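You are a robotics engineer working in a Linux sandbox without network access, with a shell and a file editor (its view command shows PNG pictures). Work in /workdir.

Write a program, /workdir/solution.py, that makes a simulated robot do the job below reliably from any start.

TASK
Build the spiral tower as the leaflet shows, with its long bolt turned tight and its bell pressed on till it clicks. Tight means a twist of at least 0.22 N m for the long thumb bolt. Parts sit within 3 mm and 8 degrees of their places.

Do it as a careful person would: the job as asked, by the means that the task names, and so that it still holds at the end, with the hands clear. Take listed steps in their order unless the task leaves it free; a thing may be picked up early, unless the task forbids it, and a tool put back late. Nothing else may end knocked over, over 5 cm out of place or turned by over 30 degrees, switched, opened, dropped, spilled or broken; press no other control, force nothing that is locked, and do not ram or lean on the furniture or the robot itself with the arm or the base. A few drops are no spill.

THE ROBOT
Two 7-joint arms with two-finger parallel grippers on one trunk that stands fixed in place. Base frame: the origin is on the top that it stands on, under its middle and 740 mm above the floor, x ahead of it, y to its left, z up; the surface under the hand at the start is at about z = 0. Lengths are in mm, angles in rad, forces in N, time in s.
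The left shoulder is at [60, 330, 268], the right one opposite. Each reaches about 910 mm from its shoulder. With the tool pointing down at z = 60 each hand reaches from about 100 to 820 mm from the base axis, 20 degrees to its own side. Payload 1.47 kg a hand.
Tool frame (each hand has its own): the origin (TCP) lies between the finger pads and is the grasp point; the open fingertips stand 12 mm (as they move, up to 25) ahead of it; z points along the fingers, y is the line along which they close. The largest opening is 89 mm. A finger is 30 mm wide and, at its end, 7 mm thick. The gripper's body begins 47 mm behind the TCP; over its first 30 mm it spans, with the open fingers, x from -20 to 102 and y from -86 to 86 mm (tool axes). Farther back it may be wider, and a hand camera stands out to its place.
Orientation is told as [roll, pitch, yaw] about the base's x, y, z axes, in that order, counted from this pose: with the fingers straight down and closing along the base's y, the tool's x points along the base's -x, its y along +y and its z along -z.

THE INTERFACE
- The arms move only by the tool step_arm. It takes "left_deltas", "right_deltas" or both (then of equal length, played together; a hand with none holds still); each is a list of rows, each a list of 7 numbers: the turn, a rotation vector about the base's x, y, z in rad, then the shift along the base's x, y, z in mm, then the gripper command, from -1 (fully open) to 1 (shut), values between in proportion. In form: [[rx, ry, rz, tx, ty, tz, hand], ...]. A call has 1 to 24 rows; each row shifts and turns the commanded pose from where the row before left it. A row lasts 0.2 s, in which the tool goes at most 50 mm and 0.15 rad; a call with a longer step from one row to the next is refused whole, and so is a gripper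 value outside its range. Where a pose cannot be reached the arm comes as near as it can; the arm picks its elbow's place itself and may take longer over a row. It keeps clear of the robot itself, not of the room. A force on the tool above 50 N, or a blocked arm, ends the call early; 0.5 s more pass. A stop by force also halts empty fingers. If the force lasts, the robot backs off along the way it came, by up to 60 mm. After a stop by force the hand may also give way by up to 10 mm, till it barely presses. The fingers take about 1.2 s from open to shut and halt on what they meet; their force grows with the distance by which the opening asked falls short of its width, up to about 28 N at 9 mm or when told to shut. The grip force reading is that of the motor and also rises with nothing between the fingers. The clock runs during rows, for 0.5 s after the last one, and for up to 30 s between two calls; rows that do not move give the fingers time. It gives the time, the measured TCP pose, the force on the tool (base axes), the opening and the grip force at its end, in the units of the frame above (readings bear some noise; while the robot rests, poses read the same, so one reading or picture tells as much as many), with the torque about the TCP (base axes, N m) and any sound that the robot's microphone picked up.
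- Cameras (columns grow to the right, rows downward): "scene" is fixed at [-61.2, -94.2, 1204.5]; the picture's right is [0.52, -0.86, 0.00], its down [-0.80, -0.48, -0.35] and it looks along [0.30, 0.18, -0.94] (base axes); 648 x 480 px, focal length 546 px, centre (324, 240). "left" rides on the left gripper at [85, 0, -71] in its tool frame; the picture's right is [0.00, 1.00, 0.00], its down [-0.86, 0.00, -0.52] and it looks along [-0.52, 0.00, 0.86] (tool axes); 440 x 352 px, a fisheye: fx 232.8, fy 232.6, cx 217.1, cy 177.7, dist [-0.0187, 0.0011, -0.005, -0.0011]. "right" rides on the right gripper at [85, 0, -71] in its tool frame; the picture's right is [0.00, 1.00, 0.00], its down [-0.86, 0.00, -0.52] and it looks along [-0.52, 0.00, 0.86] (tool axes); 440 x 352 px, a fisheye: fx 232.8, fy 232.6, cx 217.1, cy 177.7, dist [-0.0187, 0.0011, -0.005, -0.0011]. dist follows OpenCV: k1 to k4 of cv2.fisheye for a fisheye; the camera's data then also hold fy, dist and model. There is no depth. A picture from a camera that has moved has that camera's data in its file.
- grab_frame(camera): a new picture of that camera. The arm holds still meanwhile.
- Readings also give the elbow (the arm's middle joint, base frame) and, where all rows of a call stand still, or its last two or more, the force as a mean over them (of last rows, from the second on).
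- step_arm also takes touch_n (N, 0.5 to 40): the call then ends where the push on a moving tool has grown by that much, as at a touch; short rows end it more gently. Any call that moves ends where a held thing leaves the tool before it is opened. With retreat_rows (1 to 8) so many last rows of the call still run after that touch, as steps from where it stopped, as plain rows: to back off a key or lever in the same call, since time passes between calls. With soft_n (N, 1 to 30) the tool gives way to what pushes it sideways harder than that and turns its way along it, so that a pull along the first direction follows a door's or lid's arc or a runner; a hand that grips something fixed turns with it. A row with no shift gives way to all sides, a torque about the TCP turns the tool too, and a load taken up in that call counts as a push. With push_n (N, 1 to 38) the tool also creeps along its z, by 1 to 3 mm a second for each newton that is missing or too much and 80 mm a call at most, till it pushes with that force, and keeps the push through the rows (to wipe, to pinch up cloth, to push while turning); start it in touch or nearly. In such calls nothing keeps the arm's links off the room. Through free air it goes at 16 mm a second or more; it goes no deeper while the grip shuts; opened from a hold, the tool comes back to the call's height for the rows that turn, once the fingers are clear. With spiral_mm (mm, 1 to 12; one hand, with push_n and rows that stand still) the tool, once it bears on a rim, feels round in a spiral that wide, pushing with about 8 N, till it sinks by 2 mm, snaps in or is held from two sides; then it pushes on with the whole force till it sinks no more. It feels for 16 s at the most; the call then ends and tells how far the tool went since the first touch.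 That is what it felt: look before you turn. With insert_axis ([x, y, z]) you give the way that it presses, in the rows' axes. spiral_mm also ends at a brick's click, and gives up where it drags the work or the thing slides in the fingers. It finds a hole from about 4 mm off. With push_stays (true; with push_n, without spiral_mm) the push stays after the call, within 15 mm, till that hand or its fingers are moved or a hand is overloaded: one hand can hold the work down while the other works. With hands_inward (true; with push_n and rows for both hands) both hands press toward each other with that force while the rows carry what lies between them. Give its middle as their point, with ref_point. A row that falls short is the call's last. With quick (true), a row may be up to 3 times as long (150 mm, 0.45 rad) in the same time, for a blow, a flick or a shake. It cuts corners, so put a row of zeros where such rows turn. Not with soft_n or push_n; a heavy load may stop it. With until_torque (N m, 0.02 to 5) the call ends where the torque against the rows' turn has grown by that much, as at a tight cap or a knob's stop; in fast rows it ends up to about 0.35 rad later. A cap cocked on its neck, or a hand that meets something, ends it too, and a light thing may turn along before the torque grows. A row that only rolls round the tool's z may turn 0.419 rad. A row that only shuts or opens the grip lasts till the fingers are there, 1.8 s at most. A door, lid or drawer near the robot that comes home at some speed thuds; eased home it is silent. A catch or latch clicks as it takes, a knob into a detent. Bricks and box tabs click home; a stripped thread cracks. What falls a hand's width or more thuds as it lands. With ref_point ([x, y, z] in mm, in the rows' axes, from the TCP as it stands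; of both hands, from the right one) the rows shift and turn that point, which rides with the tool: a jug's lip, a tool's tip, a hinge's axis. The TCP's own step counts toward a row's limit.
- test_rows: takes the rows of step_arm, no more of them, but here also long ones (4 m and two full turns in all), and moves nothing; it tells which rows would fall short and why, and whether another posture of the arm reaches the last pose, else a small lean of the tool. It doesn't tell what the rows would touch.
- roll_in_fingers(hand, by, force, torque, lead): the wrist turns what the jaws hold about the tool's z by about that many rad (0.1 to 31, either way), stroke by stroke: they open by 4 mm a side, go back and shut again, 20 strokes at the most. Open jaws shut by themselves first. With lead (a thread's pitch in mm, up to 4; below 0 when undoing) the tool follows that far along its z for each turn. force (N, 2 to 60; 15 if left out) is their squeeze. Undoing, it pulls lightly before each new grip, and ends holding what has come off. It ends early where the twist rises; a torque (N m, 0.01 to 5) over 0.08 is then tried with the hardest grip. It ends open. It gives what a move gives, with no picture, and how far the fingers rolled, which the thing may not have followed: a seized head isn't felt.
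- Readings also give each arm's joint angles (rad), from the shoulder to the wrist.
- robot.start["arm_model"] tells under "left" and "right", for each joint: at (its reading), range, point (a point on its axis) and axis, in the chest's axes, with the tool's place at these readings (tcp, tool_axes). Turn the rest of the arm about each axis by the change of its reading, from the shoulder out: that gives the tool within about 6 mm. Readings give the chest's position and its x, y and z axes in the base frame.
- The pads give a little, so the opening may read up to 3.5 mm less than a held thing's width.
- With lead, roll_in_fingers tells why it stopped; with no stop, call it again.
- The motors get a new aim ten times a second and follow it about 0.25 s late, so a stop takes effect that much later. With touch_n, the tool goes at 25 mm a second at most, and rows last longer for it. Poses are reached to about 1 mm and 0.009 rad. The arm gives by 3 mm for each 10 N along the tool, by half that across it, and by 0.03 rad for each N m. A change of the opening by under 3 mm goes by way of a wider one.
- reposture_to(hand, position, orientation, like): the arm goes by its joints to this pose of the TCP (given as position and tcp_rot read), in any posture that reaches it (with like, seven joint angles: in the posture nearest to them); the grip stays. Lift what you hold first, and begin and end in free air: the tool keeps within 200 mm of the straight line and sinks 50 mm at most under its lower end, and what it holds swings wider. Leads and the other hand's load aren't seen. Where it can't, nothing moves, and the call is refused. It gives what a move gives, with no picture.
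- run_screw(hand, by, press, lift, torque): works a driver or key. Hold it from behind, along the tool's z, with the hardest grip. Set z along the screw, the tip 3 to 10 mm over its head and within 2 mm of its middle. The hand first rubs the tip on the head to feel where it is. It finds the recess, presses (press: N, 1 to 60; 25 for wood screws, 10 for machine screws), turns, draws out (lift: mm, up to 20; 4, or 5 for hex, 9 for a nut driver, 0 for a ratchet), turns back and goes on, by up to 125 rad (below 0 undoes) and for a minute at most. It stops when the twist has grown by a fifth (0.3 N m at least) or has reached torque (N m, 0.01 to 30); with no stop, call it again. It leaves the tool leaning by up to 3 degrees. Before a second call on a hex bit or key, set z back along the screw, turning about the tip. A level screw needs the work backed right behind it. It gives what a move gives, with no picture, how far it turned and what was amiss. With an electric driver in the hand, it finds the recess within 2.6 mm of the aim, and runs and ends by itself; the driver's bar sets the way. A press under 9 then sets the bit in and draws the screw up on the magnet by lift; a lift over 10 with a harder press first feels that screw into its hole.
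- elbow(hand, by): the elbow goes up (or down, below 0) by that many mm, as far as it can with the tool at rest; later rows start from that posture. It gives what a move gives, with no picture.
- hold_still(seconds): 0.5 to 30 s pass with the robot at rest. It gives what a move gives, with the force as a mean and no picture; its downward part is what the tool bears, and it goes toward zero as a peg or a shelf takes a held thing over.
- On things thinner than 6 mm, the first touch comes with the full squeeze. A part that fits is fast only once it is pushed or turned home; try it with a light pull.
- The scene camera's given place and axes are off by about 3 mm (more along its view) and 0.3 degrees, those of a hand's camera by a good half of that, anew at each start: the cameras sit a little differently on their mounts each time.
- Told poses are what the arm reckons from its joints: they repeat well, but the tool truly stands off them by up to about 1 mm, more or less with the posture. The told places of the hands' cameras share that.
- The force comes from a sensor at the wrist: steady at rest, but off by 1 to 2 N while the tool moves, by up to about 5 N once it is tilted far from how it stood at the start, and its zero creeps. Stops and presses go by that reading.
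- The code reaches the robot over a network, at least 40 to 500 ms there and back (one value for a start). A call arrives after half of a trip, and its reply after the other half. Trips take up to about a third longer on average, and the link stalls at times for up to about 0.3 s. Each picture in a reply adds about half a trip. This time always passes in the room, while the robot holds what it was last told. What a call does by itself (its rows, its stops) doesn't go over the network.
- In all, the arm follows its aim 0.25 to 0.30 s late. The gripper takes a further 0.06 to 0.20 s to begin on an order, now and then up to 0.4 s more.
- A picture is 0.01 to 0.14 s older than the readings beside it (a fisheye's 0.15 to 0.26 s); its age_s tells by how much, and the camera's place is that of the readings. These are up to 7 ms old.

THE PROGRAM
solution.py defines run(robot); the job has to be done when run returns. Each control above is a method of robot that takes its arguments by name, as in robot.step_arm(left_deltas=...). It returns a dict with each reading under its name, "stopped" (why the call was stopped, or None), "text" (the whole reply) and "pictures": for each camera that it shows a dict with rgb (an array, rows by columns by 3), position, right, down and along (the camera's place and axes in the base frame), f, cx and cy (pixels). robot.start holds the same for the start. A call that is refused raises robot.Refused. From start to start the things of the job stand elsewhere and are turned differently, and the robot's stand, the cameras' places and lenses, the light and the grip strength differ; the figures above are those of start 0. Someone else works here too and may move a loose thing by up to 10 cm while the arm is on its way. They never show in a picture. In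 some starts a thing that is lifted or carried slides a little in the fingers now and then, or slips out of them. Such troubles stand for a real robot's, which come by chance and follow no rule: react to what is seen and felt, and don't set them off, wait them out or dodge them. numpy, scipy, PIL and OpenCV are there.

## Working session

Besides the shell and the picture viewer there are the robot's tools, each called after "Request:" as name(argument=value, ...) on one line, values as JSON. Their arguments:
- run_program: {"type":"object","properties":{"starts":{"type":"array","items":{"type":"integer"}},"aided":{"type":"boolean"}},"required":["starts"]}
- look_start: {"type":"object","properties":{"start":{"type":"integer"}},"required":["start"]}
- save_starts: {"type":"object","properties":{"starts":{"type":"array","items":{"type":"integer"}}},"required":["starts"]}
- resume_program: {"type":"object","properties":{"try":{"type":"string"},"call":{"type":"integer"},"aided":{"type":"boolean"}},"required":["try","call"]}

Start 0 reads:
time_s: 0.0
left_position: [460.5, 47.1, 254.7]
left_tcp_rot: [-0.002, 0.0, 0.002]
left_contact_force: [0.0, 0.0, 0.0]
left_wrist_torque: [0.0, 0.0, 0.0]
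left_gripper_width: 88.9
left_gripper_force: 0.1
left_joint angles: [0.511, 0.052, 0.106, 1.902, -0.005, 1.185, -2.522]
left_elbow: [115.9, 291.9, 557.9]
right_position: [459.8, -430.7, 301.1]
right_tcp_rot: [0.0, 0.0, 0.0]
right_contact_force: [0.0, 0.0, 0.0]
right_wrist_torque: [0.0, 0.0, 0.0]
right_gripper_width: 88.9
right_gripper_force: 0.3
right_joint angles: [-1.15, -0.335, 0.78, 2.061, 0.241, 1.33, 2.684]
right_elbow: [68.9, -259.1, 557.1]
chest position: [-0.1, 0.1, 268.0]
chest axes: [[1.0, 0.0004, 0.0], [-0.0004, 1.0, 0.0], [0.0, 0.0, 1.0]]
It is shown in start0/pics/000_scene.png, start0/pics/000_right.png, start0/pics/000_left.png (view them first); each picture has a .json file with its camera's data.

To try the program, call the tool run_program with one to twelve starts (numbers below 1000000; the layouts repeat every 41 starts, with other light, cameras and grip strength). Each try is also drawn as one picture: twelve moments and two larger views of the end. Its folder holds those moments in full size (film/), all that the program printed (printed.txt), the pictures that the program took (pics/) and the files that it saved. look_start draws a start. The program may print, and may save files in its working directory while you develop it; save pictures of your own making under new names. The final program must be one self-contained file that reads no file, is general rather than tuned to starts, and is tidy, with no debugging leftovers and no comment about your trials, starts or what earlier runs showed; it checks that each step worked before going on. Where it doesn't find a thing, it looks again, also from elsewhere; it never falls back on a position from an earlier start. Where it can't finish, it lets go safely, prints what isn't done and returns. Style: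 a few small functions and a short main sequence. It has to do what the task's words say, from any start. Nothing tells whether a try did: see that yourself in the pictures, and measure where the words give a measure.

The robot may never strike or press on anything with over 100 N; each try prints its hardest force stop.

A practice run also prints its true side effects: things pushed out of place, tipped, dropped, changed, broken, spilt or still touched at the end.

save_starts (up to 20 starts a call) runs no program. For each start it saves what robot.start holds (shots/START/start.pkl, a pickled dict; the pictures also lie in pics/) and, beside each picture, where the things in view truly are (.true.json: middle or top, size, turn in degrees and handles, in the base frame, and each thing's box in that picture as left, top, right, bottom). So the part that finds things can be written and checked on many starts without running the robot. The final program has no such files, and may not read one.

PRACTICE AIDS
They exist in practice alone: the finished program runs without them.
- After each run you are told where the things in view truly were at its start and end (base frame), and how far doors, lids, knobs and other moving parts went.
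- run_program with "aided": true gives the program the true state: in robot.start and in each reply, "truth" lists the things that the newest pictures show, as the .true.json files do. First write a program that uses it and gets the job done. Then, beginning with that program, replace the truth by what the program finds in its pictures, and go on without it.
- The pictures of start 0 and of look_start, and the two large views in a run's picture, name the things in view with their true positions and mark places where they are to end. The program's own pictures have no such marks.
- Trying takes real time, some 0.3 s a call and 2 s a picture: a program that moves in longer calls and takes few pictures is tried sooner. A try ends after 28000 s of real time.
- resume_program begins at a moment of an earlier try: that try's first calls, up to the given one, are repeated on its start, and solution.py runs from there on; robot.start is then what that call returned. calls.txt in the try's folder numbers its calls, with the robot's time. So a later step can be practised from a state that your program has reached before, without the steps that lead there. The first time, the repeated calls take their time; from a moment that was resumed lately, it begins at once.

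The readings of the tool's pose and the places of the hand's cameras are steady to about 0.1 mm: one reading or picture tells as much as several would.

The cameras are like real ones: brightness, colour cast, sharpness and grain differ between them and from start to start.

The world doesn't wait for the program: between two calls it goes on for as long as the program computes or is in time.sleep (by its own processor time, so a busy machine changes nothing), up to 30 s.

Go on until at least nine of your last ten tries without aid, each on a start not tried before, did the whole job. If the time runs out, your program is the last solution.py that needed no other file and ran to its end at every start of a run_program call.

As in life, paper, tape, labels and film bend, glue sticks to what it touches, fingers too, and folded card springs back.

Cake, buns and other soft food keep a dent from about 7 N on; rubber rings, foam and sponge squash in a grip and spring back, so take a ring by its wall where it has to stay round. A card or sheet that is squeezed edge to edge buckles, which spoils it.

```bash
cd /workdir; ls -laR . | head -50; cat start0/pics/*.json; nproc; python3 -c "import cv2, numpy, scipy; print(cv2.__version__, numpy.__version__, scipy.__version__)"
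```

```text
.:
total 16
drwxr-xr-x  4 agent agent 4096 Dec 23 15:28 .
drwxr-xr-x 22 root  root  4096 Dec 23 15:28 ..
drwxr-xr-x  2 agent agent 4096 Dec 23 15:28 pics
drwxr-xr-x  3 agent agent 4096 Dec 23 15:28 start0

./pics:
total 8
drwxr-xr-x 2 agent agent 4096 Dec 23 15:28 .
drwxr-xr-x 4 agent agent 4096 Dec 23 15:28 ..

./start0:
total 12
drwxr-xr-x 3 agent agent 4096 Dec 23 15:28 .
drwxr-xr-x 4 agent agent 4096 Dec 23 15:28 ..
drwxr-xr-x 2 agent agent 4096 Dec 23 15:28 pics

./start0/pics:
total 960
drwxr-xr-x 2 agent agent   4096 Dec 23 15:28 .
drwxr-xr-x 3 agent agent   4096 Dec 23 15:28 ..
-rw-r--r-- 1 agent agent    269 Jan  1  1970 000_left.json
-rw-r--r-- 1 agent agent 227807 Jan  1  1970 000_left.png
-rw-r--r-- 1 agent agent    269 Jan  1  1970 000_right.json
-rw-r--r-- 1 agent agent 218320 Jan  1  1970 000_right.png
-rw-r--r-- 1 agent agent    195 Jan  1  1970 000_scene.json
-rw-r--r-- 1 agent agent 508466 Jan  1  1970 000_scene.png
{"position": [375.6, 47.0, 324.9], "right": [-0.0009, 1.0, -0.0009], "down": [0.8551, 0.0013, 0.5184], "along": [0.5184, -0.0004, -0.8551], "f": 232.8, "cx": 217.1, "cy": 177.7, "fy": 232.6, "dist": [-0.0187, 0.0011, -0.005, -0.0011], "model": "fisheye", "age_s": 0.24}{"position": [374.8, -430.7, 372.5], "right": [-0.0007, 1.0, 0.0007], "down": [0.8558, 0.0003, 0.5172], "along": [0.5172, 0.0009, -0.8558], "f": 232.8, "cx": 217.1, "cy": 177.7, "fy": 232.6, "dist": [-0.0187, 0.0011, -0.005, -0.0011], "model": "fisheye", "age_s": 0.24}{"position": [-61.2, -94.2, 1204.5], "right": [0.5166, -0.8562, 0.0], "down": [-0.8021, -0.484, -0.3498], "along": [0.2995, 0.1807, -0.9368], "f": 546.3, "cx": 324.0, "cy": 240.0, "age_s": 0.041}2
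4.12.0 2.3.5 1.16.1
```

View /workdir/start0/pics/000_scene.png

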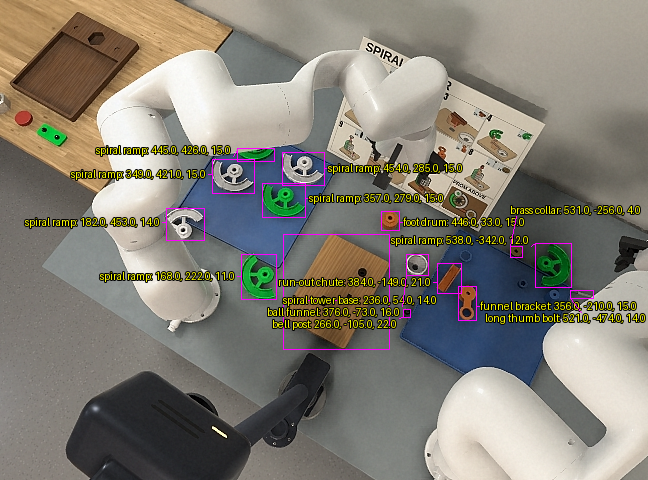

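View /workdir/start0/pics/000_right.png

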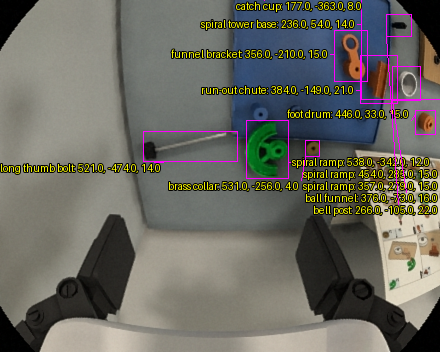

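View /workdir/start0/pics/000_left.png

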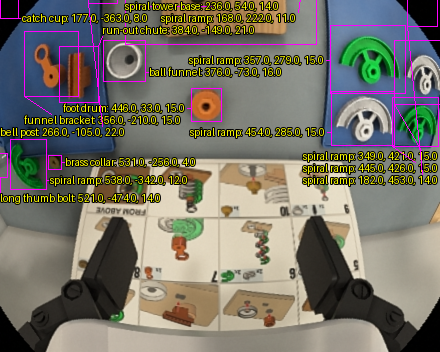

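Request:
save_starts(starts=[0,1,2,3,4,5,6,7,8,9,10,11,12,13,14,15,16,17,18,19])

```text
shots/0: start.pkl, pics/000_scene.true.json, pics/000_right.true.json, pics/000_left.true.json
shots/1: start.pkl, pics/000_scene.true.json, pics/000_right.true.json, pics/000_left.true.json
shots/2: start.pkl, pics/000_scene.true.json, pics/000_right.true.json, pics/000_left.true.json
shots/3: start.pkl, pics/000_scene.true.json, pics/000_right.true.json, pics/000_left.true.json
shots/4: start.pkl, pics/000_scene.true.json, pics/000_right.true.json, pics/000_left.true.json
shots/5: start.pkl, pics/000_scene.true.json, pics/000_right.true.json, pics/000_left.true.json
shots/6: start.pkl, pics/000_scene.true.json, pics/000_right.true.json, pics/000_left.true.json
shots/7: start.pkl, pics/000_scene.true.json, pics/000_right.true.json, pics/000_left.true.json
shots/8: start.pkl, pics/000_scene.true.json, pics/000_right.true.json, pics/000_left.true.json
shots/9: start.pkl, pics/000_scene.true.json, pics/000_right.true.json, pics/000_left.true.json
shots/10: start.pkl, pics/000_scene.true.json, pics/000_right.true.json, pics/000_left.true.json
shots/11: start.pkl, pics/000_scene.true.json, pics/000_right.true.json, pics/000_left.true.json
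shots/12: start.pkl, pics/000_scene.true.json, pics/000_right.true.json, pics/000_left.true.json
shots/13: start.pkl, pics/000_scene.true.json, pics/000_right.true.json, pics/000_left.true.json
shots/14: start.pkl, pics/000_scene.true.json, pics/000_right.true.json, pics/000_left.true.json
shots/15: start.pkl, pics/000_scene.true.json, pics/000_right.true.json, pics/000_left.true.json
shots/16: start.pkl, pics/000_scene.true.json, pics/000_right.true.json, pics/000_left.true.json
shots/17: start.pkl, pics/000_scene.true.json, pics/000_right.true.json, pics/000_left.true.json
shots/18: start.pkl, pics/000_scene.true.json, pics/000_right.true.json, pics/000_left.true.json
shots/19: start.pkl, pics/000_scene.true.json, pics/000_right.true.json, pics/000_left.true.json
```

```bash
cd /workdir; ls -R shots/0; python3 -c "
import json,pickle
for c in ['scene','left','right']:
    d=json.load(open(f'shots/0/pics/000_{c}.true.json'))
    print(c, type(d))
    for x in (d if isinstance(d,list) else d.items()): print(x)
s=pickle.load(open('shots/0/start.pkl','rb'))
for k,v in s.items():
    if k!='pictures': print(k,':',v)
print({k:{kk:(vv if kk!='rgb' else vv.shape) for kk,vv in v.items()} for k,v in s['pictures'].items()})
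"
```

```text
shots/0:
pics
start.pkl

shots/0/pics:
000_left.json
000_left.png
000_left.true.json
000_right.json
000_right.png
000_right.true.json
000_scene.json
000_scene.png
000_scene.true.json
scene <class 'dict'>
('time_s', 0.0)
('things', [{'name': 'spiral tower base', 'centre': [236.0, 54.0, 14.0], 'size': [224.0, 156.0, 28.0], 'yaw': 2.0, 'tilt': 0, 'foot_top_z': [0.0, 28.0], 'box': [283, 234, 389, 349]}, {'name': 'foot drum', 'centre': [446.0, 33.0, 15.0], 'size': [39.0, 40.0, 30.0], 'yaw': 114.0, 'tilt': 0, 'foot_top_z': [0.0, 30.0], 'box': [381, 211, 399, 230]}, {'name': 'catch cup', 'centre': [177.0, -363.0, 8.0], 'size': [69.0, 69.0, 15.0], 'yaw': -159.0, 'tilt': 0, 'foot_top_z': [0.0, 15.0]}, {'name': 'run-out chute', 'centre': [384.0, -149.0, 21.0], 'size': [65.0, 21.0, 34.0], 'yaw': 174.0, 'tilt': 0, 'foot_top_z': [4.0, 38.0], 'box': [437, 263, 461, 293]}, {'name': 'spiral ramp', 'centre': [168.0, 222.0, 11.0], 'size': [73.0, 111.0, 22.0], 'yaw': -31.0, 'tilt': 0, 'foot_top_z': [0.0, 22.0], 'box': [241, 254, 276, 299]}, {'name': 'spiral ramp', 'centre': [349.0, 421.0, 15.0], 'size': [73.0, 111.0, 22.0], 'yaw': -1.0, 'tilt': 0, 'foot_top_z': [4.0, 26.0], 'box': [212, 159, 254, 193]}, {'name': 'spiral ramp', 'centre': [538.0, -342.0, 12.0], 'size': [73.0, 111.0, 22.0], 'yaw': 100.0, 'tilt': 2, 'foot_top_z': [-1.0, 25.0], 'box': [535, 243, 571, 287]}, {'name': 'spiral ramp', 'centre': [454.0, 285.0, 15.0], 'size': [73.0, 111.0, 22.0], 'yaw': 1.0, 'tilt': 0, 'foot_top_z': [4.0, 26.0], 'box': [282, 152, 324, 185]}, {'name': 'spiral ramp', 'centre': [445.0, 426.0, 15.0], 'size': [73.0, 111.0, 22.0], 'yaw': 4.0, 'tilt': 0, 'foot_top_z': [4.0, 26.0], 'box': [237, 148, 274, 161]}, {'name': 'spiral ramp', 'centre': [182.0, 453.0, 14.0], 'size': [73.0, 111.0, 22.0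], 'yaw': -115.0, 'tilt': 4, 'foot_top_z': [0.0, 27.0], 'box': [166, 208, 204, 240]}, {'name': 'spiral ramp', 'centre': [357.0, 279.0, 15.0], 'size': [73.0, 111.0, 22.0], 'yaw': 0.0, 'tilt': 0, 'foot_top_z': [4.0, 26.0], 'box': [262, 183, 305, 217]}, {'name': 'funnel bracket', 'centre': [356.0, -210.0, 15.0], 'size': [55.0, 72.0, 22.0], 'yaw': 82.0, 'tilt': 0, 'foot_top_z': [4.0, 26.0], 'box': [458, 286, 476, 320]}, {'name': 'brass collar', 'centre': [531.0, -256.0, 4.0], 'size': [27.0, 27.0, 8.0], 'yaw': -66.0, 'tilt': 0, 'foot_top_z': [0.0, 8.0], 'box': [510, 246, 522, 257]}, {'name': 'ball funnel', 'centre': [376.0, -73.0, 16.0], 'size': [49.0, 47.0, 32.0], 'yaw': 91.0, 'tilt': 0, 'foot_top_z': [0.0, 32.0], 'box': [406, 254, 428, 275]}, {'name': 'bell post', 'centre': [266.0, -105.0, 22.0], 'size': [14.0, 14.0, 43.0], 'yaw': 102.0, 'tilt': 0, 'foot_top_z': [0.0, 43.0], 'box': [403, 309, 410, 317]}, {'name': 'long thumb bolt', 'centre': [521.0, -474.0, 14.0], 'size': [34.0, 29.0, 158.0], 'yaw': 12.0, 'tilt': 89, 'foot_top_z': [-2.0, 30.0], 'box': [570, 290, 593, 298]}])
left <class 'dict'>
('time_s', 0.0)
('things', [{'name': 'spiral tower base', 'centre': [236.0, 54.0, 14.0], 'size': [224.0, 156.0, 28.0], 'yaw': 2.0, 'tilt': 0, 'foot_top_z': [0.0, 28.0], 'box': [125, -72, 316, 44]}, {'name': 'foot drum', 'centre': [446.0, 33.0, 15.0], 'size': [39.0, 40.0, 30.0], 'yaw': 114.0, 'tilt': 0, 'foot_top_z': [0.0, 30.0], 'box': [191, 88, 221, 121]}, {'name': 'catch cup', 'centre': [177.0, -363.0, 8.0], 'size': [69.0, 69.0, 15.0], 'yaw': -159.0, 'tilt': 0, 'foot_top_z': [0.0, 15.0], 'box': [0, -7, 18, 18]}, {'name': 'run-out chute', 'centre': [384.0, -149.0, 21.0], 'size': [65.0, 21.0, 34.0], 'yaw': 174.0, 'tilt': 0, 'foot_top_z': [4.0, 38.0], 'box': [59, 46, 98, 102]}, {'name':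 'spiral ramp', 'centre': [168.0, 222.0, 11.0], 'size': [73.0, 111.0, 22.0], 'yaw': -31.0, 'tilt': 0, 'foot_top_z': [0.0, 22.0], 'box': [302, -66, 382, -17]}, {'name': 'spiral ramp', 'centre': [349.0, 421.0, 15.0], 'size': [73.0, 111.0, 22.0], 'yaw': -1.0, 'tilt': 0, 'foot_top_z': [4.0, 26.0], 'box': [394, 40, 449, 104]}, {'name': 'spiral ramp', 'centre': [538.0, -342.0, 12.0], 'size': [73.0, 111.0, 22.0], 'yaw': 100.0, 'tilt': 2, 'foot_top_z': [-1.0, 25.0], 'box': [10, 139, 46, 189]}, {'name': 'spiral ramp', 'centre': [454.0, 285.0, 15.0], 'size': [73.0, 111.0, 22.0], 'yaw': 1.0, 'tilt': 0, 'foot_top_z': [4.0, 26.0], 'box': [331, 91, 394, 145]}, {'name': 'spiral ramp', 'centre': [445.0, 426.0, 15.0], 'size': [73.0, 111.0, 22.0], 'yaw': 4.0, 'tilt': 0, 'foot_top_z': [4.0, 26.0], 'box': [392, 97, 438, 146]}, {'name': 'spiral ramp', 'centre': [182.0, 453.0, 14.0], 'size': [73.0, 111.0, 22.0], 'yaw': -115.0, 'tilt': 4, 'foot_top_z': [0.0, 27.0], 'box': [407, -16, 437, 26]}, {'name': 'spiral ramp', 'centre': [357.0, 279.0, 15.0], 'size': [73.0, 111.0, 22.0], 'yaw': 0.0, 'tilt': 0, 'foot_top_z': [4.0, 26.0], 'box': [330, 25, 405, 93]}, {'name': 'funnel bracket', 'centre': [356.0, -210.0, 15.0], 'size': [55.0, 72.0, 22.0], 'yaw': 82.0, 'tilt': 0, 'foot_top_z': [4.0, 26.0], 'box': [24, 31, 78, 96]}, {'name': 'brass collar', 'centre': [531.0, -256.0, 4.0], 'size': [27.0, 27.0, 8.0], 'yaw': -66.0, 'tilt': 0, 'foot_top_z': [0.0, 8.0], 'box': [48, 155, 61, 169]}, {'name': 'ball funnel', 'centre': [376.0, -73.0, 16.0], 'size': [49.0, 47.0, 32.0], 'yaw': 91.0, 'tilt': 0, 'foot_top_z': [0.0, 32.0], 'box': [103, 40, 145, 81]}, {'name': 'bell post', 'centre': [266.0, -105.0, 22.0], 'size': [14.0, 14.0, 43.0], 'yaw': 102.0, 'tilt': 0, 'foot_top_z': [0.0, 43.0], 'box': [88, -20, 117, 3]},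 {'name': 'long thumb bolt', 'centre': [521.0, -474.0, 14.0], 'size': [34.0, 29.0, 158.0], 'yaw': 12.0, 'tilt': 89, 'foot_top_z': [-2.0, 30.0], 'box': [-24, 153, 7, 177]}])
right <class 'dict'>
('time_s', 0.0)
('things', [{'name': 'spiral tower base', 'centre': [236.0, 54.0, 14.0], 'size': [224.0, 156.0, 28.0], 'yaw': 2.0, 'tilt': 0, 'foot_top_z': [0.0, 28.0], 'box': [361, -45, 463, 99]}, {'name': 'foot drum', 'centre': [446.0, 33.0, 15.0], 'size': [39.0, 40.0, 30.0], 'yaw': 114.0, 'tilt': 0, 'foot_top_z': [0.0, 30.0], 'box': [415, 110, 435, 134]}, {'name': 'catch cup', 'centre': [177.0, -363.0, 8.0], 'size': [69.0, 69.0, 15.0], 'yaw': -159.0, 'tilt': 0, 'foot_top_z': [0.0, 15.0], 'box': [236, -73, 293, -33]}, {'name': 'run-out chute', 'centre': [384.0, -149.0, 21.0], 'size': [65.0, 21.0, 34.0], 'yaw': 174.0, 'tilt': 0, 'foot_top_z': [4.0, 38.0], 'box': [360, 55, 397, 103]}, {'name': 'spiral ramp', 'centre': [168.0, 222.0, 11.0], 'size': [73.0, 111.0, 22.0], 'yaw': -31.0, 'tilt': 0, 'foot_top_z': [0.0, 22.0]}, {'name': 'spiral ramp', 'centre': [349.0, 421.0, 15.0], 'size': [73.0, 111.0, 22.0], 'yaw': -1.0, 'tilt': 0, 'foot_top_z': [4.0, 26.0]}, {'name': 'spiral ramp', 'centre': [538.0, -342.0, 12.0], 'size': [73.0, 111.0, 22.0], 'yaw': 100.0, 'tilt': 2, 'foot_top_z': [-1.0, 25.0], 'box': [246, 120, 288, 178]}, {'name': 'spiral ramp', 'centre': [454.0, 285.0, 15.0], 'size': [73.0, 111.0, 22.0], 'yaw': 1.0, 'tilt': 0, 'foot_top_z': [4.0, 26.0], 'box': [453, 119, 471, 151]}, {'name': 'spiral ramp', 'centre': [445.0, 426.0, 15.0], 'size': [73.0, 111.0, 22.0], 'yaw': 4.0, 'tilt': 0, 'foot_top_z': [4.0, 26.0]}, {'name': 'spiral ramp', 'centre': [182.0, 453.0, 14.0], 'size': [73.0, 111.0, 22.0], 'yaw': -115.0, 'tilt': 4, 'foot_top_z': [0.0, 27.0]}, {'name': 'spiral ramp', 'centre':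 [357.0, 279.0, 15.0], 'size': [73.0, 111.0, 22.0], 'yaw': 0.0, 'tilt': 0, 'foot_top_z': [4.0, 26.0], 'box': [461, 100, 465, 109]}, {'name': 'funnel bracket', 'centre': [356.0, -210.0, 15.0], 'size': [55.0, 72.0, 22.0], 'yaw': 82.0, 'tilt': 0, 'foot_top_z': [4.0, 26.0], 'box': [334, 30, 367, 81]}, {'name': 'brass collar', 'centre': [531.0, -256.0, 4.0], 'size': [27.0, 27.0, 8.0], 'yaw': -66.0, 'tilt': 0, 'foot_top_z': [0.0, 8.0], 'box': [305, 140, 319, 156]}, {'name': 'ball funnel', 'centre': [376.0, -73.0, 16.0], 'size': [49.0, 47.0, 32.0], 'yaw': 91.0, 'tilt': 0, 'foot_top_z': [0.0, 32.0], 'box': [392, 66, 420, 100]}, {'name': 'bell post', 'centre': [266.0, -105.0, 22.0], 'size': [14.0, 14.0, 43.0], 'yaw': 102.0, 'tilt': 0, 'foot_top_z': [0.0, 43.0], 'box': [386, 14, 411, 36]}, {'name': 'long thumb bolt', 'centre': [521.0, -474.0, 14.0], 'size': [34.0, 29.0, 158.0], 'yaw': 12.0, 'tilt': 89, 'foot_top_z': [-2.0, 30.0], 'box': [143, 131, 237, 161]}])
stopped : None
text : time_s: 0.0
left_position: [460.5, 47.1, 254.7]
left_tcp_rot: [-0.002, 0.0, 0.002]
left_contact_force: [0.0, 0.0, 0.0]
left_wrist_torque: [0.0, 0.0, 0.0]
left_gripper_width: 88.9
left_gripper_force: 0.1
left_joint angles: [0.511, 0.052, 0.106, 1.902, -0.005, 1.185, -2.522]
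left_elbow: [115.9, 291.9, 557.9]
right_position: [459.8, -430.7, 301.1]
right_tcp_rot: [0.0, 0.0, 0.0]
right_contact_force: [0.0, 0.0, 0.0]
right_wrist_torque: [0.0, 0.0, 0.0]
right_gripper_width: 88.9
right_gripper_force: 0.3
right_joint angles: [-1.15, -0.335, 0.78, 2.061, 0.241, 1.33, 2.684]
right_elbow: [68.9, -259.1, 557.1]
chest position: [-0.1, 0.1, 268.0]
chest axes: [[1.0, 0.0004, 0.0], [-0.0004, 1.0, 0.0], [0.0, 0.0, 1.0]]
time_s : 0.0
left_position : [460.5, 47.1, 254.7]
left_tcp_rot : [-0.002, 0.0, 0.002]
left_contact_force : [0.0, 0.0, 0.0]
left_wrist_torque : [0.0, 0.0, 0.0]
left_gripper_width : 88.9
left_gripper_force : 0.1
left_joint angles : [0.511, 0.052, 0.106, 1.902, -0.005, 1.185, -2.522]
left_elbow : [115.9, 291.9, 557.9]
right_position : [459.8, -430.7, 301.1]
right_tcp_rot : [0.0, 0.0, 0.0]
right_contact_force : [0.0, 0.0, 0.0]
right_wrist_torque : [0.0, 0.0, 0.0]
right_gripper_width : 88.9
right_gripper_force : 0.3
right_joint angles : [-1.15, -0.335, 0.78, 2.061, 0.241, 1.33, 2.684]
right_elbow : [68.9, -259.1, 557.1]
chest position : [-0.1, 0.1, 268.0]
chest axes : [[1.0, 0.0004, 0.0], [-0.0004, 1.0, 0.0], [0.0, 0.0, 1.0]]
arm_model : {'left': {'at': [0.51068, 0.05201, 0.10664, 1.90311, -0.00506, 1.18508, -2.52165], 'range': [[-3.05433, 3.05433], [-2.02458, 2.05949], [-3.05433, 3.05433], [-0.05236, 3.15905], [-3.05433, 3.05433], [-1.65806, 3.10669], [-3.05433, 3.05433]], 'point': [[60.0, 330.0, 0.0], [60.0, 330.0, 0.0], [73.3, 322.5, 292.6], [116.1, 292.2, 289.9], [398.5, 91.4, 233.4], [398.5, 91.4, 233.4], [460.5, 47.1, 136.6]], 'axis': [[0.0, 0.0, -1.0], [0.4888, 0.8724, 0.0], [-0.0454, 0.0254, -0.9986], [0.5787, 0.8155, -0.0055], [-0.7549, 0.5382, 0.3747], [0.5803, 0.8144, -0.0008], [-0.0008, 0.0016, 1.0]], 'slides': [False, False, False, False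, False, False, False], 'tcp': [460.6, 46.9, -13.2], 'tool_axes': [[-1.0, -0.0008, -0.0008], [-0.0008, 1.0, -0.0016], [0.0008, -0.0016, -1.0]]}, 'right': {'at': [-1.1507, -0.33475, 0.78051, 2.06193, 0.24068, 1.32924, 2.68397], 'range': [[-3.05433, 3.05433], [-2.02458, 2.05949], [-3.05433, 3.05433], [-0.05236, 3.15905], [-3.05433, 3.05433], [-1.65806, 3.10669], [-3.05433, 3.05433]], 'point': [[60.0, -330.0, 0.0], [60.0, -330.0, 0.0], [20.7, -242.1, 276.8], [68.8, -259.2, 289.0], [391.5, -397.5, 280.1], [391.5, -397.5, 280.1], [459.7, -431.0, 183.0]], 'axis': [[0.0, 0.0, 1.0], [0.913, 0.4079, 0.0], [-0.134, 0.3, 0.9445], [0.3777, 0.8966, -0.2312], [0.8711, -0.4287, -0.2396], [0.4416, 0.8972, 0.0002], [-0.0002, 0.0003, -1.0]], 'slides': [False, False, False, False, False, False, False], 'tcp': [459.6, -430.9, 33.2], 'tool_axes': [[-1.0, -0.0002, 0.0002], [-0.0002, 1.0, 0.0003], [-0.0002, 0.0003, -1.0]]}}
{'scene': {'position': array([ -61.2,  -94.2, 1204.5]), 'right': array([ 0.5166, -0.8562,  0.    ]), 'down': array([-0.8021, -0.484 , -0.3498]), 'along': array([ 0.2995,  0.1807, -0.9368]), 'f': 546.3, 'cx': 324.0, 'cy': 240.0, 'age_s': 0.041, 'rgb': (480, 648, 3)}, 'right': {'position': array([ 374.8, -430.7,  372.5]), 'right': array([-7.e-04,  1.e+00,  7.e-04]), 'down': array([8.558e-01, 3.000e-04, 5.172e-01]), 'along': array([ 0.5172,  0.0009, -0.8558]), 'f': 232.8, 'cx': 217.1, 'cy': 177.7, 'fy': 232.6, 'dist': array([-0.0187,  0.0011, -0.005 , -0.0011]), 'model': 'fisheye', 'age_s': 0.24, 'rgb': (352, 440, 3)}, 'left': {'position': array([375.6,  47. , 324.9]), 'right': array([-9.e-04,  1.e+00, -9.e-04]), 'down': array([0.8551, 0.0013, 0.5184]), 'along': array([ 5.184e-01, -4.000e-04, -8.551e-01]), 'f': 232.8, 'cx': 217.1, 'cy': 177.7, 'fy': 232.6, 'dist': array([-0.0187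,  0.0011, -0.005 , -0.0011]), 'model': 'fisheye', 'age_s': 0.24, 'rgb': (352, 440, 3)}}
```

```bash
cd /workdir; mkdir -p tmp; python3 -c "
import cv2,numpy as np
ims=[cv2.imread(f'shots/{i}/pics/000_scene.png') for i in range(20)]
for k in range(5):
    a=ims[4*k:4*k+4]
    cv2.imwrite(f'tmp/sc{k}.png',np.vstack([np.hstack(a[:2]),np.hstack(a[2:])]))
im=ims[0][20:240,320:560]
cv2.imwrite('tmp/a.png',cv2.resize(im,None,fx=5,fy=5,interpolation=cv2.INTER_CUBIC))
"
```

```text
(no output)
```

View /workdir/tmp/sc0.png

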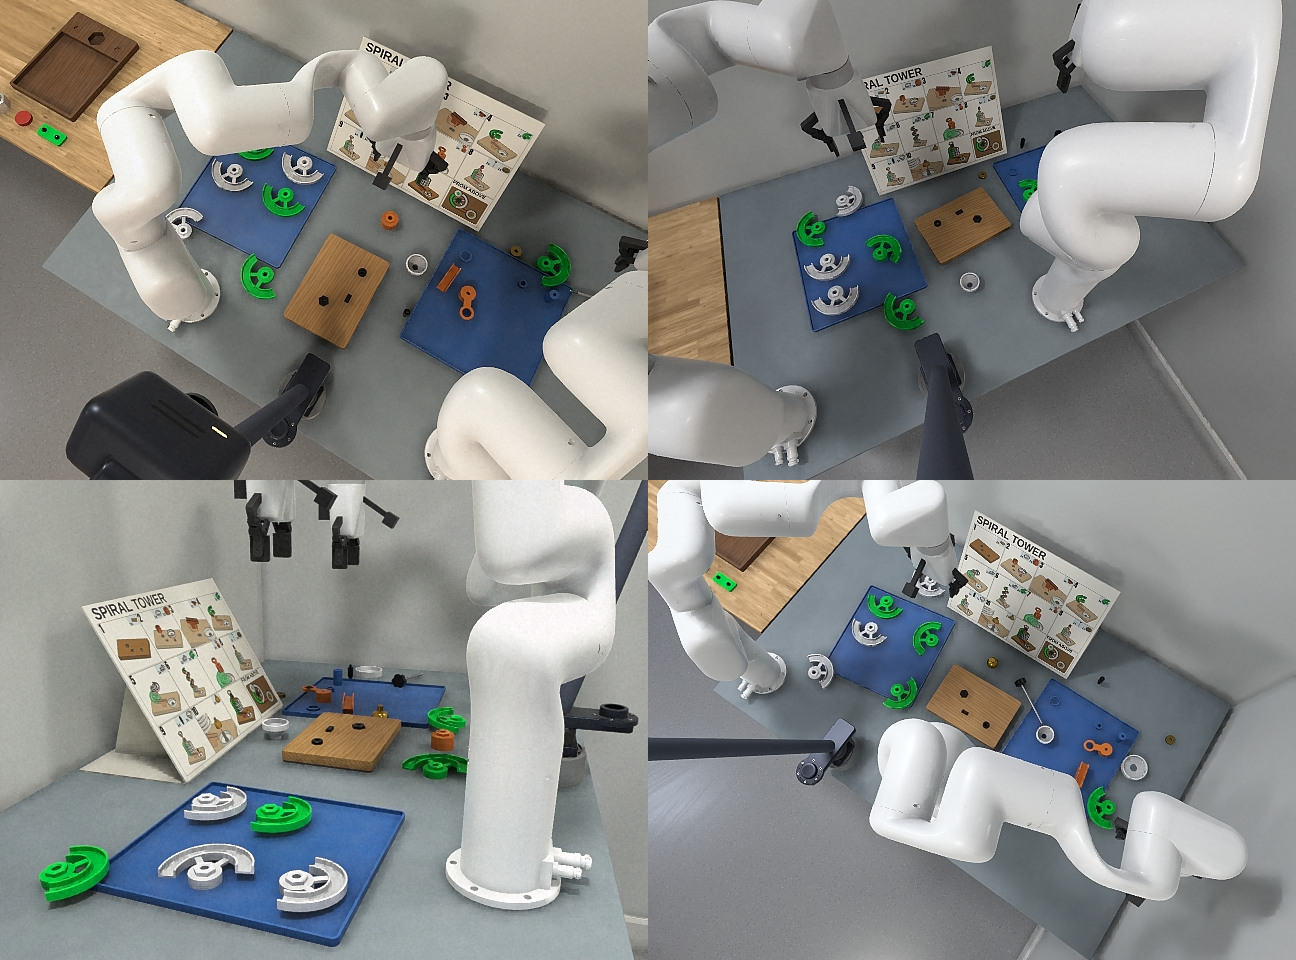

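View /workdir/tmp/sc1.png

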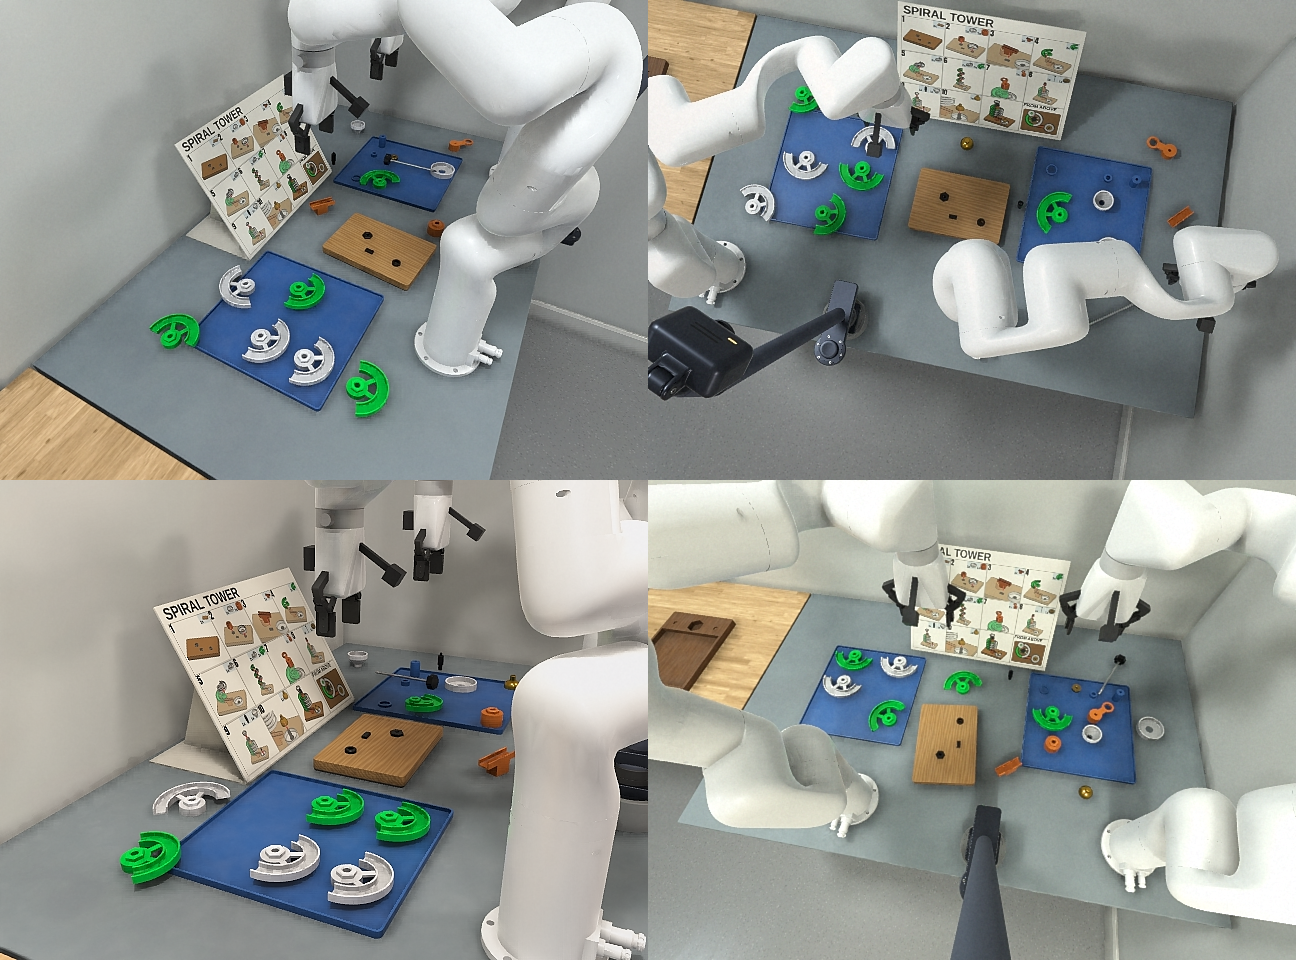

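View /workdir/tmp/sc2.png

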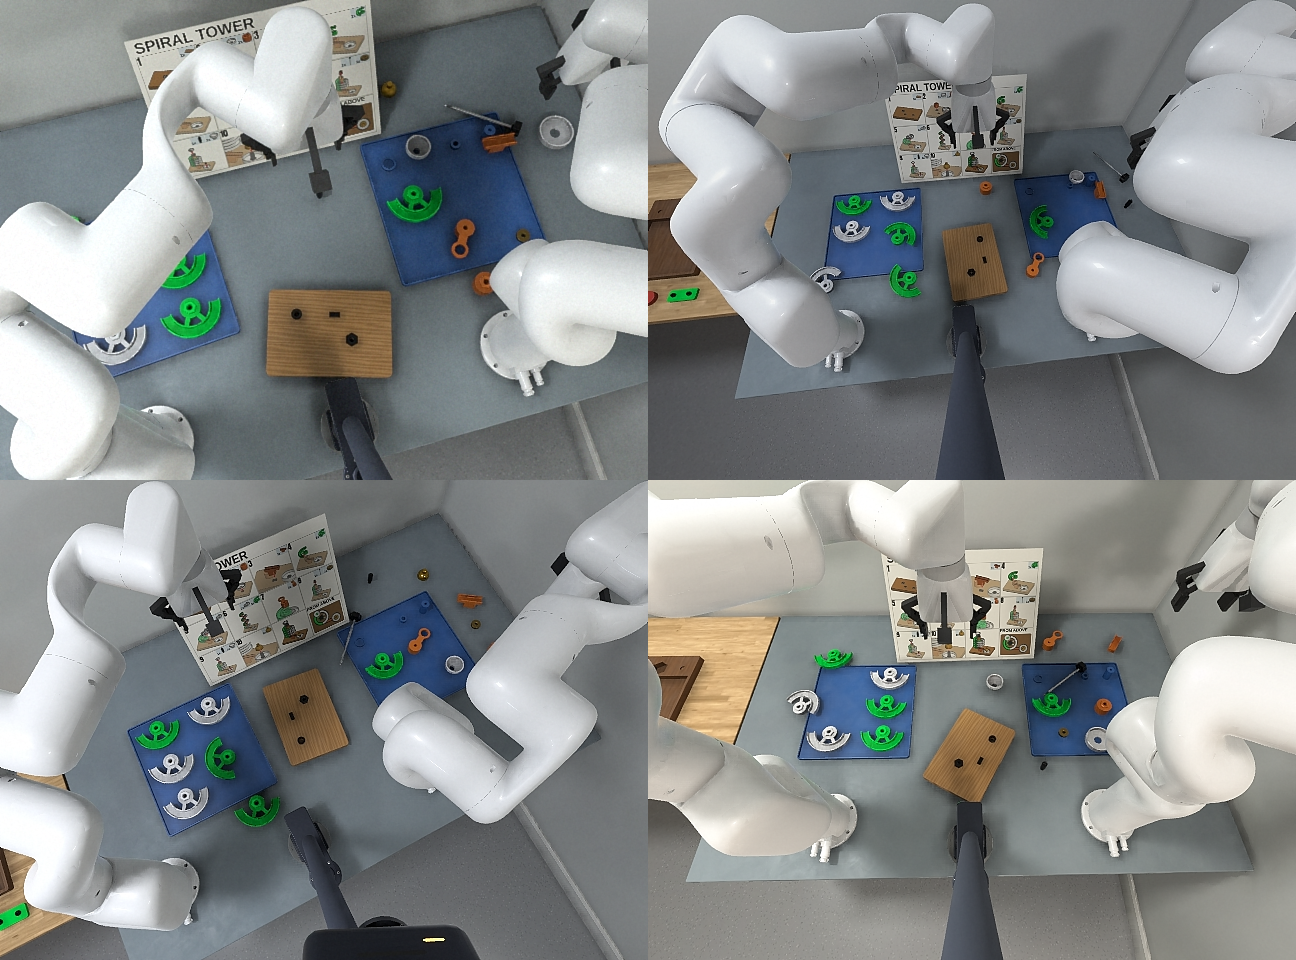

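Request:
look_start(start=7)

```text
time_s: 0.0
left_position: [418.5, 197.1, 275.8]
left_tcp_rot: [0.002, 0.0, 0.0]
left_contact_force: [0.0, 0.0, 0.0]
left_wrist_torque: [0.0, 0.0, 0.0]
left_gripper_width: 89.0
left_gripper_force: 0.1
left_joint angles: [0.942, -0.37, -0.508, 2.222, -0.187, 1.253, -2.618]
left_elbow: [43.1, 396.0, 558.1]
right_position: [434.9, -158.1, 284.8]
right_tcp_rot: [0.0, 0.0, 0.0]
right_contact_force: [0.0, 0.0, 0.0]
right_wrist_torque: [0.0, 0.0, 0.0]
right_gripper_width: 89.0
right_gripper_force: 0.1
right_joint angles: [1.45, -0.374, -0.881, 2.101, -0.297, 1.297, -2.456]
right_elbow: [90.8, -410.1, 553.0]
chest position: [-0.0, 0.0, 268.0]
chest axes: [[1.0, 0.0004, 0.0], [-0.0004, 1.0, 0.0], [0.0, 0.0, 1.0]]
head pan, tilt: [0.178, 1.077]
pictures: runs/002_start7/pics/000_scene.png, runs/002_start7/pics/000_right.png, runs/002_start7/pics/000_left.png
```

Request:
save_starts(starts=[20,21,22,23,24,25,26,27,28,29,30])

```text
shots/20: start.pkl, pics/000_scene.true.json, pics/000_right.true.json, pics/000_left.true.json
shots/21: start.pkl, pics/000_scene.true.json, pics/000_right.true.json, pics/000_left.true.json
shots/22: start.pkl, pics/000_scene.true.json, pics/000_right.true.json, pics/000_left.true.json
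shots/23: start.pkl, pics/000_scene.true.json, pics/000_right.true.json, pics/000_left.true.json
shots/24: start.pkl, pics/000_scene.true.json, pics/000_right.true.json, pics/000_left.true.json
shots/25: start.pkl, pics/000_scene.true.json, pics/000_right.true.json, pics/000_left.true.json
shots/26: start.pkl, pics/000_scene.true.json, pics/000_right.true.json, pics/000_left.true.json
shots/27: start.pkl, pics/000_scene.true.json, pics/000_right.true.json, pics/000_left.true.json
shots/28: start.pkl, pics/000_scene.true.json, pics/000_right.true.json, pics/000_left.true.json
shots/29: start.pkl, pics/000_scene.true.json, pics/000_right.true.json, pics/000_left.true.json
shots/30: start.pkl, pics/000_scene.true.json, pics/000_right.true.json, pics/000_left.true.json
```

View /workdir/runs/002_start7/pics/000_scene.png

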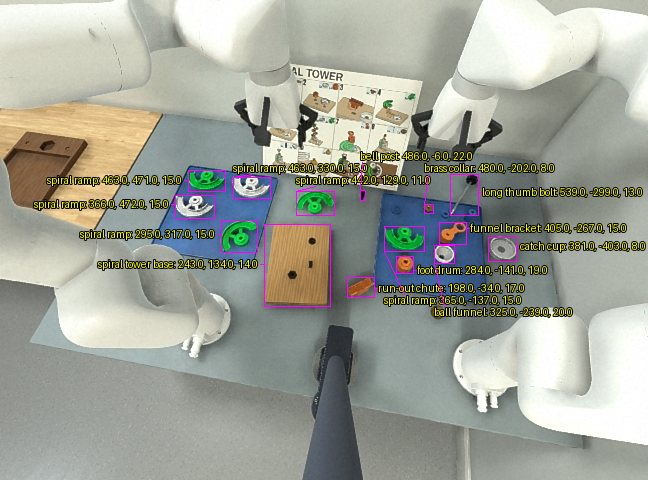

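```bash
cd /workdir; cat > tmp/stats.py <<'E'
import json,pickle,glob,collections
import numpy as np
D=collections.defaultdict(list)
for i in range(31):
    best={}
    for c in ['scene','left','right']:
        for t in json.load(open(f'shots/{i}/pics/000_{c}.true.json'))['things']:
            best[(t['name'],tuple(t['centre']))]=t
    s=pickle.load(open(f'shots/{i}/start.pkl','rb'))
    print(i,len(best),s['left_position'],s['right_position'],s['chest position'],s['chest axes'][0], s['pictures']['scene']['position'], s['pictures']['left']['rgb'].shape,s['pictures']['left']['f'], s['arm_model']['left']['point'][0])
    for t in best.values(): D[t['name']].append((i,t))
for n,l in D.items():
    C=np.array([t['centre'] for i,t in l]);
    print(n,len(l),C.min(0),C.max(0),set(tuple(t['size']) for i,t in l),collections.Counter(t['tilt'] for i,t in l), set(k for i,t in l for k in t))
for i,t in D['spiral tower base']: print(i,t['centre'],t['yaw'])
E
python3 tmp/stats.py
```

```text
0 16 [460.5, 47.1, 254.7] [459.8, -430.7, 301.1] [-0.1, 0.1, 268.0] [1.0, 0.0004, 0.0] [ -61.2  -94.2 1204.5] (352, 440, 3) 232.8 [60.0, 330.0, 0.0]
1 16 [462.5, -14.1, 288.1] [376.5, -487.7, 354.2] [0.1, 0.1, 268.1] [1.0, 0.0004, 0.0] [-100.4  -26.3  790.1] (352, 440, 3) 232.8 [60.0, 330.0, 0.0]
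2 16 [462.8, -4.2, 333.8] [423.7, -324.2, 297.0] [0.3, 0.0, 267.8] [1.0, 0.0004, 0.0] [ 67.7 994.4 400.8] (352, 440, 3) 232.8 [60.0, 330.0, 0.0]
3 16 [462.0, -24.0, 271.2] [186.8, -709.8, 327.3] [0.1, 0.0, 268.0] [1.0, 0.0004, 0.0] [  12.9 -432.4 1214.4] (352, 440, 3) 232.8 [60.0, 330.0, 0.0]
4 16 [425.6, 182.4, 286.7] [426.2, -181.2, 303.4] [0.1, 0.0, 268.0] [1.0, 0.0004, 0.0] [ 39.2 882.  722.4] (352, 440, 3) 232.8 [60.0, 330.0, 0.0]
5 16 [388.0, -52.7, 301.3] [186.4, -709.8, 296.6] [-0.1, -0.1, 268.0] [1.0, 0.0, 0.0] [-105.5 -321.9 1562.9] (352, 440, 3) 232.8 [60.0, 330.0, 0.0]
6 16 [461.4, -35.0, 224.5] [430.3, -411.6, 253.6] [-0.2, -0.0, 268.0] [1.0, 0.0004, 0.0] [ 24.9 922.7 474.6] (352, 440, 3) 232.8 [60.0, 330.0, 0.0]
7 16 [418.5, 197.1, 275.8] [434.9, -158.1, 284.8] [-0.0, 0.0, 268.0] [1.0, 0.0004, 0.0] [-96.4  11.4 789.6] (352, 440, 3) 232.8 [60.0, 330.0, 0.0]
8 16 [390.3, -29.3, 331.0] [418.0, -485.8, 265.0] [-0.1, -0.0, 268.0] [1.0, 0.0, 0.0] [ -12.4   49.6 1205.7] (352, 440, 3) 232.8 [60.0, 330.0, 0.0]
9 16 [457.6, -68.1, 254.9] [299.9, -452.5, 307.2] [0.0, 0.0, 268.0] [1.0, 0.0004, 0.0] [-97.5  -6.9 787.9] (352, 440, 3) 232.8 [60.0, 330.0, 0.0]
10 16 [462.3, -21.2, 348.1] [152.8, -608.8, 354.2] [0.1, 0.2, 268.1] [1.0, 0.0004, 0.0] [ -39.   -18.2 1100.1] (352, 440, 3) 232.8 [60.0, 330.0, 0.0]
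11 16 [389.3, 39.0, 282.1] [414.4, -477.7, 326.6] [0.0, 0.0, 268.1] [1.0, 0.0, 0.0] [-95.3  -1.1 789.6] (352, 440, 3) 232.8 [60.0, 330.0, 0.0]
12 16 [387.1, -59.9, 293.5] [68.6, -730.4, 354.2] [0.0, 0.1, 268.1] [1.0, 0.0004, 0.0] [   7.3 -427.3 1157.5] (352, 440, 3) 232.8 [60.0, 330.0, 0.0]
13 16 [351.6, 172.0, 352.9] [363.7, -145.0, 329.2] [-0.2, 0.0, 268.1] [1.0, 0.0004, 0.0] [ 57.  897.3 767.3] (352, 440, 3) 232.8 [60.0, 330.0, 0.0]
14 16 [378.0, 104.1, 323.7] [406.6, -221.4, 297.0] [-0.1, -0.1, 267.8] [1.0, 0.0, 0.0] [  4.7 902.9 766.2] (352, 440, 3) 232.8 [60.0, 330.0, 0.0]
15 16 [384.3, -75.7, 300.3] [69.3, -729.9, 323.4] [-0.0, -0.2, 268.0] [1.0, 0.0004, 0.0] [-96.1 -19.6 791.8] (352, 440, 3) 232.8 [60.0, 330.0, 0.0]
16 16 [462.1, -24.1, 308.8] [341.3, -513.3, 290.9] [0.1, -0.1, 268.1] [1.0, 0.0, 0.0] [   5.7  -10.1 1150.4] (352, 440, 3) 232.8 [60.0, 330.0, 0.0]
17 16 [461.9, -27.0, 258.1] [412.6, -517.0, 312.2] [-0.1, -0.2, 267.9] [1.0, 0.0, 0.0] [ -51.6   25.6 1131.3] (352, 440, 3) 232.8 [60.0, 330.0, 0.0]
18 16 [459.5, -53.9, 256.9] [381.4, -503.6, 287.5] [-0.1, -0.1, 267.9] [1.0, 0.0004, 0.0] [-96.1 -16.3 790.7] (352, 440, 3) 232.8 [60.0, 330.0, 0.0]
19 16 [495.1, 4.0, 274.0] [360.7, -438.5, 352.7] [0.1, 0.1, 268.1] [1.0, 0.0, 0.0] [ 66.4 770.9 675.4] (352, 440, 3) 232.8 [60.0, 330.0, 0.0]
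20 16 [386.6, -61.5, 301.7] [369.8, -535.1, 254.4] [0.1, 0.2, 268.0] [1.0, 0.0, 0.0] [ -83.3   57.1 1108.7] (352, 440, 3) 232.8 [60.0, 330.0, 0.0]
21 16 [389.4, -41.1, 321.7] [374.2, -520.4, 300.9] [0.1, -0.2, 267.9] [1.0, 0.0004, 0.0] [-97.6  -9.6 788.1] (352, 440, 3) 232.8 [60.0, 330.0, 0.0]
22 16 [358.6, 157.2, 317.5] [364.2, -144.2, 317.8] [0.2, -0.1, 268.1] [1.0, 0.0004, 0.0] [-154.2 1240.   746.6] (352, 440, 3) 232.8 [60.0, 330.0, 0.0]
23 16 [512.8, -5.9, 280.3] [473.6, -388.4, 252.4] [-0.0, -0.0, 268.1] [1.0, 0.0, 0.0] [-93.5  -4.7 791.5] (352, 440, 3) 232.8 [60.0, 330.0, 0.0]
24 16 [370.2, 128.0, 344.4] [408.7, -217.1, 325.8] [-0.0, 0.1, 268.1] [1.0, 0.0004, 0.0] [ 22.4 767.5 720.8] (352, 440, 3) 232.8 [60.0, 330.0, 0.0]
25 16 [442.5, 135.4, 268.4] [357.6, -160.9, 342.5] [0.2, 0.0, 268.0] [1.0, 0.0, 0.0] [ 82.1 975.9 390. ] (352, 440, 3) 232.8 [60.0, 330.0, 0.0]
26 16 [451.3, 101.5, 259.1] [375.7, -270.8, 294.9] [-0.0, 0.1, 268.0] [1.0, 0.0, 0.0] [-93.2   7.1 792. ] (352, 440, 3) 232.8 [60.0, 330.0, 0.0]
27 16 [463.5, -3.0, 295.7] [68.3, -730.6, 317.3] [0.2, -0.1, 268.0] [1.0, 0.0004, 0.0] [  47.7 -466.  1163.3] (352, 440, 3) 232.8 [60.0, 330.0, 0.0]
28 16 [348.5, 178.0, 334.1] [375.1, -112.9, 322.9] [0.0, -0.0, 267.9] [1.0, 0.0004, 0.0] [-340.9 1767.6  560.6] (352, 440, 3) 232.8 [60.0, 330.0, 0.0]
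29 16 [452.0, 196.8, 279.0] [431.6, -167.5, 260.9] [0.3, -0.0, 267.8] [1.0, 0.0004, 0.0] [  16.6  -71.4 1204.3] (352, 440, 3) 232.8 [60.0, 330.0, 0.0]
30 16 [443.7, 132.4, 248.6] [387.7, -253.6, 288.4] [0.0, -0.0, 268.1] [1.0, 0.0, 0.0] [-93.5   0.9 791.4] (352, 440, 3) 232.8 [60.0, 330.0, 0.0]
spiral tower base 31 [ 166. -228.   14.] [409. 156.  14.] {(224.0, 156.0, 28.0)} Counter({0: 31}) {'name', 'centre', 'foot_top_z', 'yaw', 'box', 'size', 'tilt'}
foot drum 31 [ 119. -674.   15.] [484. 161.  19.] {(39.0, 40.0, 30.0)} Counter({0: 31}) {'name', 'centre', 'foot_top_z', 'yaw', 'box', 'size', 'tilt'}
catch cup 31 [ 111. -734.    8.] [583.  33.  12.] {(69.0, 69.0, 15.0)} Counter({0: 31}) {'name', 'centre', 'foot_top_z', 'yaw', 'box', 'size', 'tilt'}
run-out chute 31 [ 128. -735.   17.] [591.  66.  21.] {(65.0, 21.0, 34.0)} Counter({0: 31}) {'name', 'centre', 'foot_top_z', 'yaw', 'box', 'size', 'tilt'}
spiral ramp 217 [  98. -670.   11.] [636. 586.  16.] {(73.0, 111.0, 22.0)} Counter({0: 182, 2: 9, 5: 8, 4: 7, 1: 7, 3: 2, 7: 1, 9: 1}) {'name', 'centre', 'foot_top_z', 'yaw', 'box', 'size', 'tilt'}
funnel bracket 31 [ 150. -741.   11.] [ 620. -150.   15.] {(55.0, 72.0, 22.0)} Counter({0: 31}) {'name', 'centre', 'foot_top_z', 'yaw', 'box', 'size', 'tilt'}
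brass collar 31 [ 100. -735.    4.] [ 629. -175.    8.] {(27.0, 27.0, 8.0)} Counter({0: 31}) {'name', 'centre', 'foot_top_z', 'yaw', 'box', 'size', 'tilt'}
ball funnel 31 [ 175. -613.   16.] [623. 167.  20.] {(49.0, 47.0, 32.0)} Counter({0: 31}) {'name', 'centre', 'foot_top_z', 'yaw', 'box', 'size', 'tilt'}
bell post 31 [  91. -694.   22.] [628.  -6.  26.] {(14.0, 14.0, 43.0)} Counter({0: 31}) {'name', 'centre', 'foot_top_z', 'yaw', 'box', 'size', 'tilt'}
long thumb bolt 31 [ 133. -680.    9.] [ 579. -104.   20.] {(34.0, 29.0, 158.0)} Counter({85: 11, 89: 10, 87: 4, 84: 2, 91: 1, 88: 1, 86: 1, 83: 1}) {'name', 'centre', 'foot_top_z', 'yaw', 'box', 'size', 'tilt'}
0 [236.0, 54.0, 14.0] 2.0
1 [345.0, -194.0, 14.0] 98.0
2 [343.0, -33.0, 14.0] 88.0
3 [316.0, -228.0, 14.0] -87.0
4 [279.0, 143.0, 14.0] 174.0
5 [320.0, -205.0, 14.0] -90.0
6 [385.0, -46.0, 14.0] 91.0
7 [243.0, 134.0, 14.0] 8.0
8 [166.0, -9.0, 14.0] 74.0
9 [227.0, -43.0, 14.0] 4.0
10 [286.0, -130.0, 14.0] 174.0
11 [220.0, -5.0, 14.0] -29.0
12 [357.0, -172.0, 14.0] 3.0
13 [364.0, 114.0, 14.0] -168.0
14 [276.0, 156.0, 14.0] -83.0
15 [376.0, -215.0, 14.0] 6.0
16 [286.0, -48.0, 14.0] 5.0
17 [320.0, -55.0, 14.0] -90.0
18 [201.0, -58.0, 14.0] 117.0
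19 [325.0, -100.0, 14.0] -92.0
20 [177.0, -166.0, 14.0] 1.0
21 [193.0, -45.0, 14.0] 23.0
22 [392.0, 97.0, 14.0] -81.0
23 [364.0, 27.0, 14.0] 179.0
24 [342.0, 54.0, 14.0] -8.0
25 [298.0, 76.0, 14.0] -166.0
26 [269.0, 107.0, 14.0] 166.0
27 [354.0, -177.0, 14.0] -10.0
28 [201.0, 134.0, 14.0] 151.0
29 [315.0, 126.0, 14.0] -90.0
30 [409.0, 105.0, 14.0] -95.0
```

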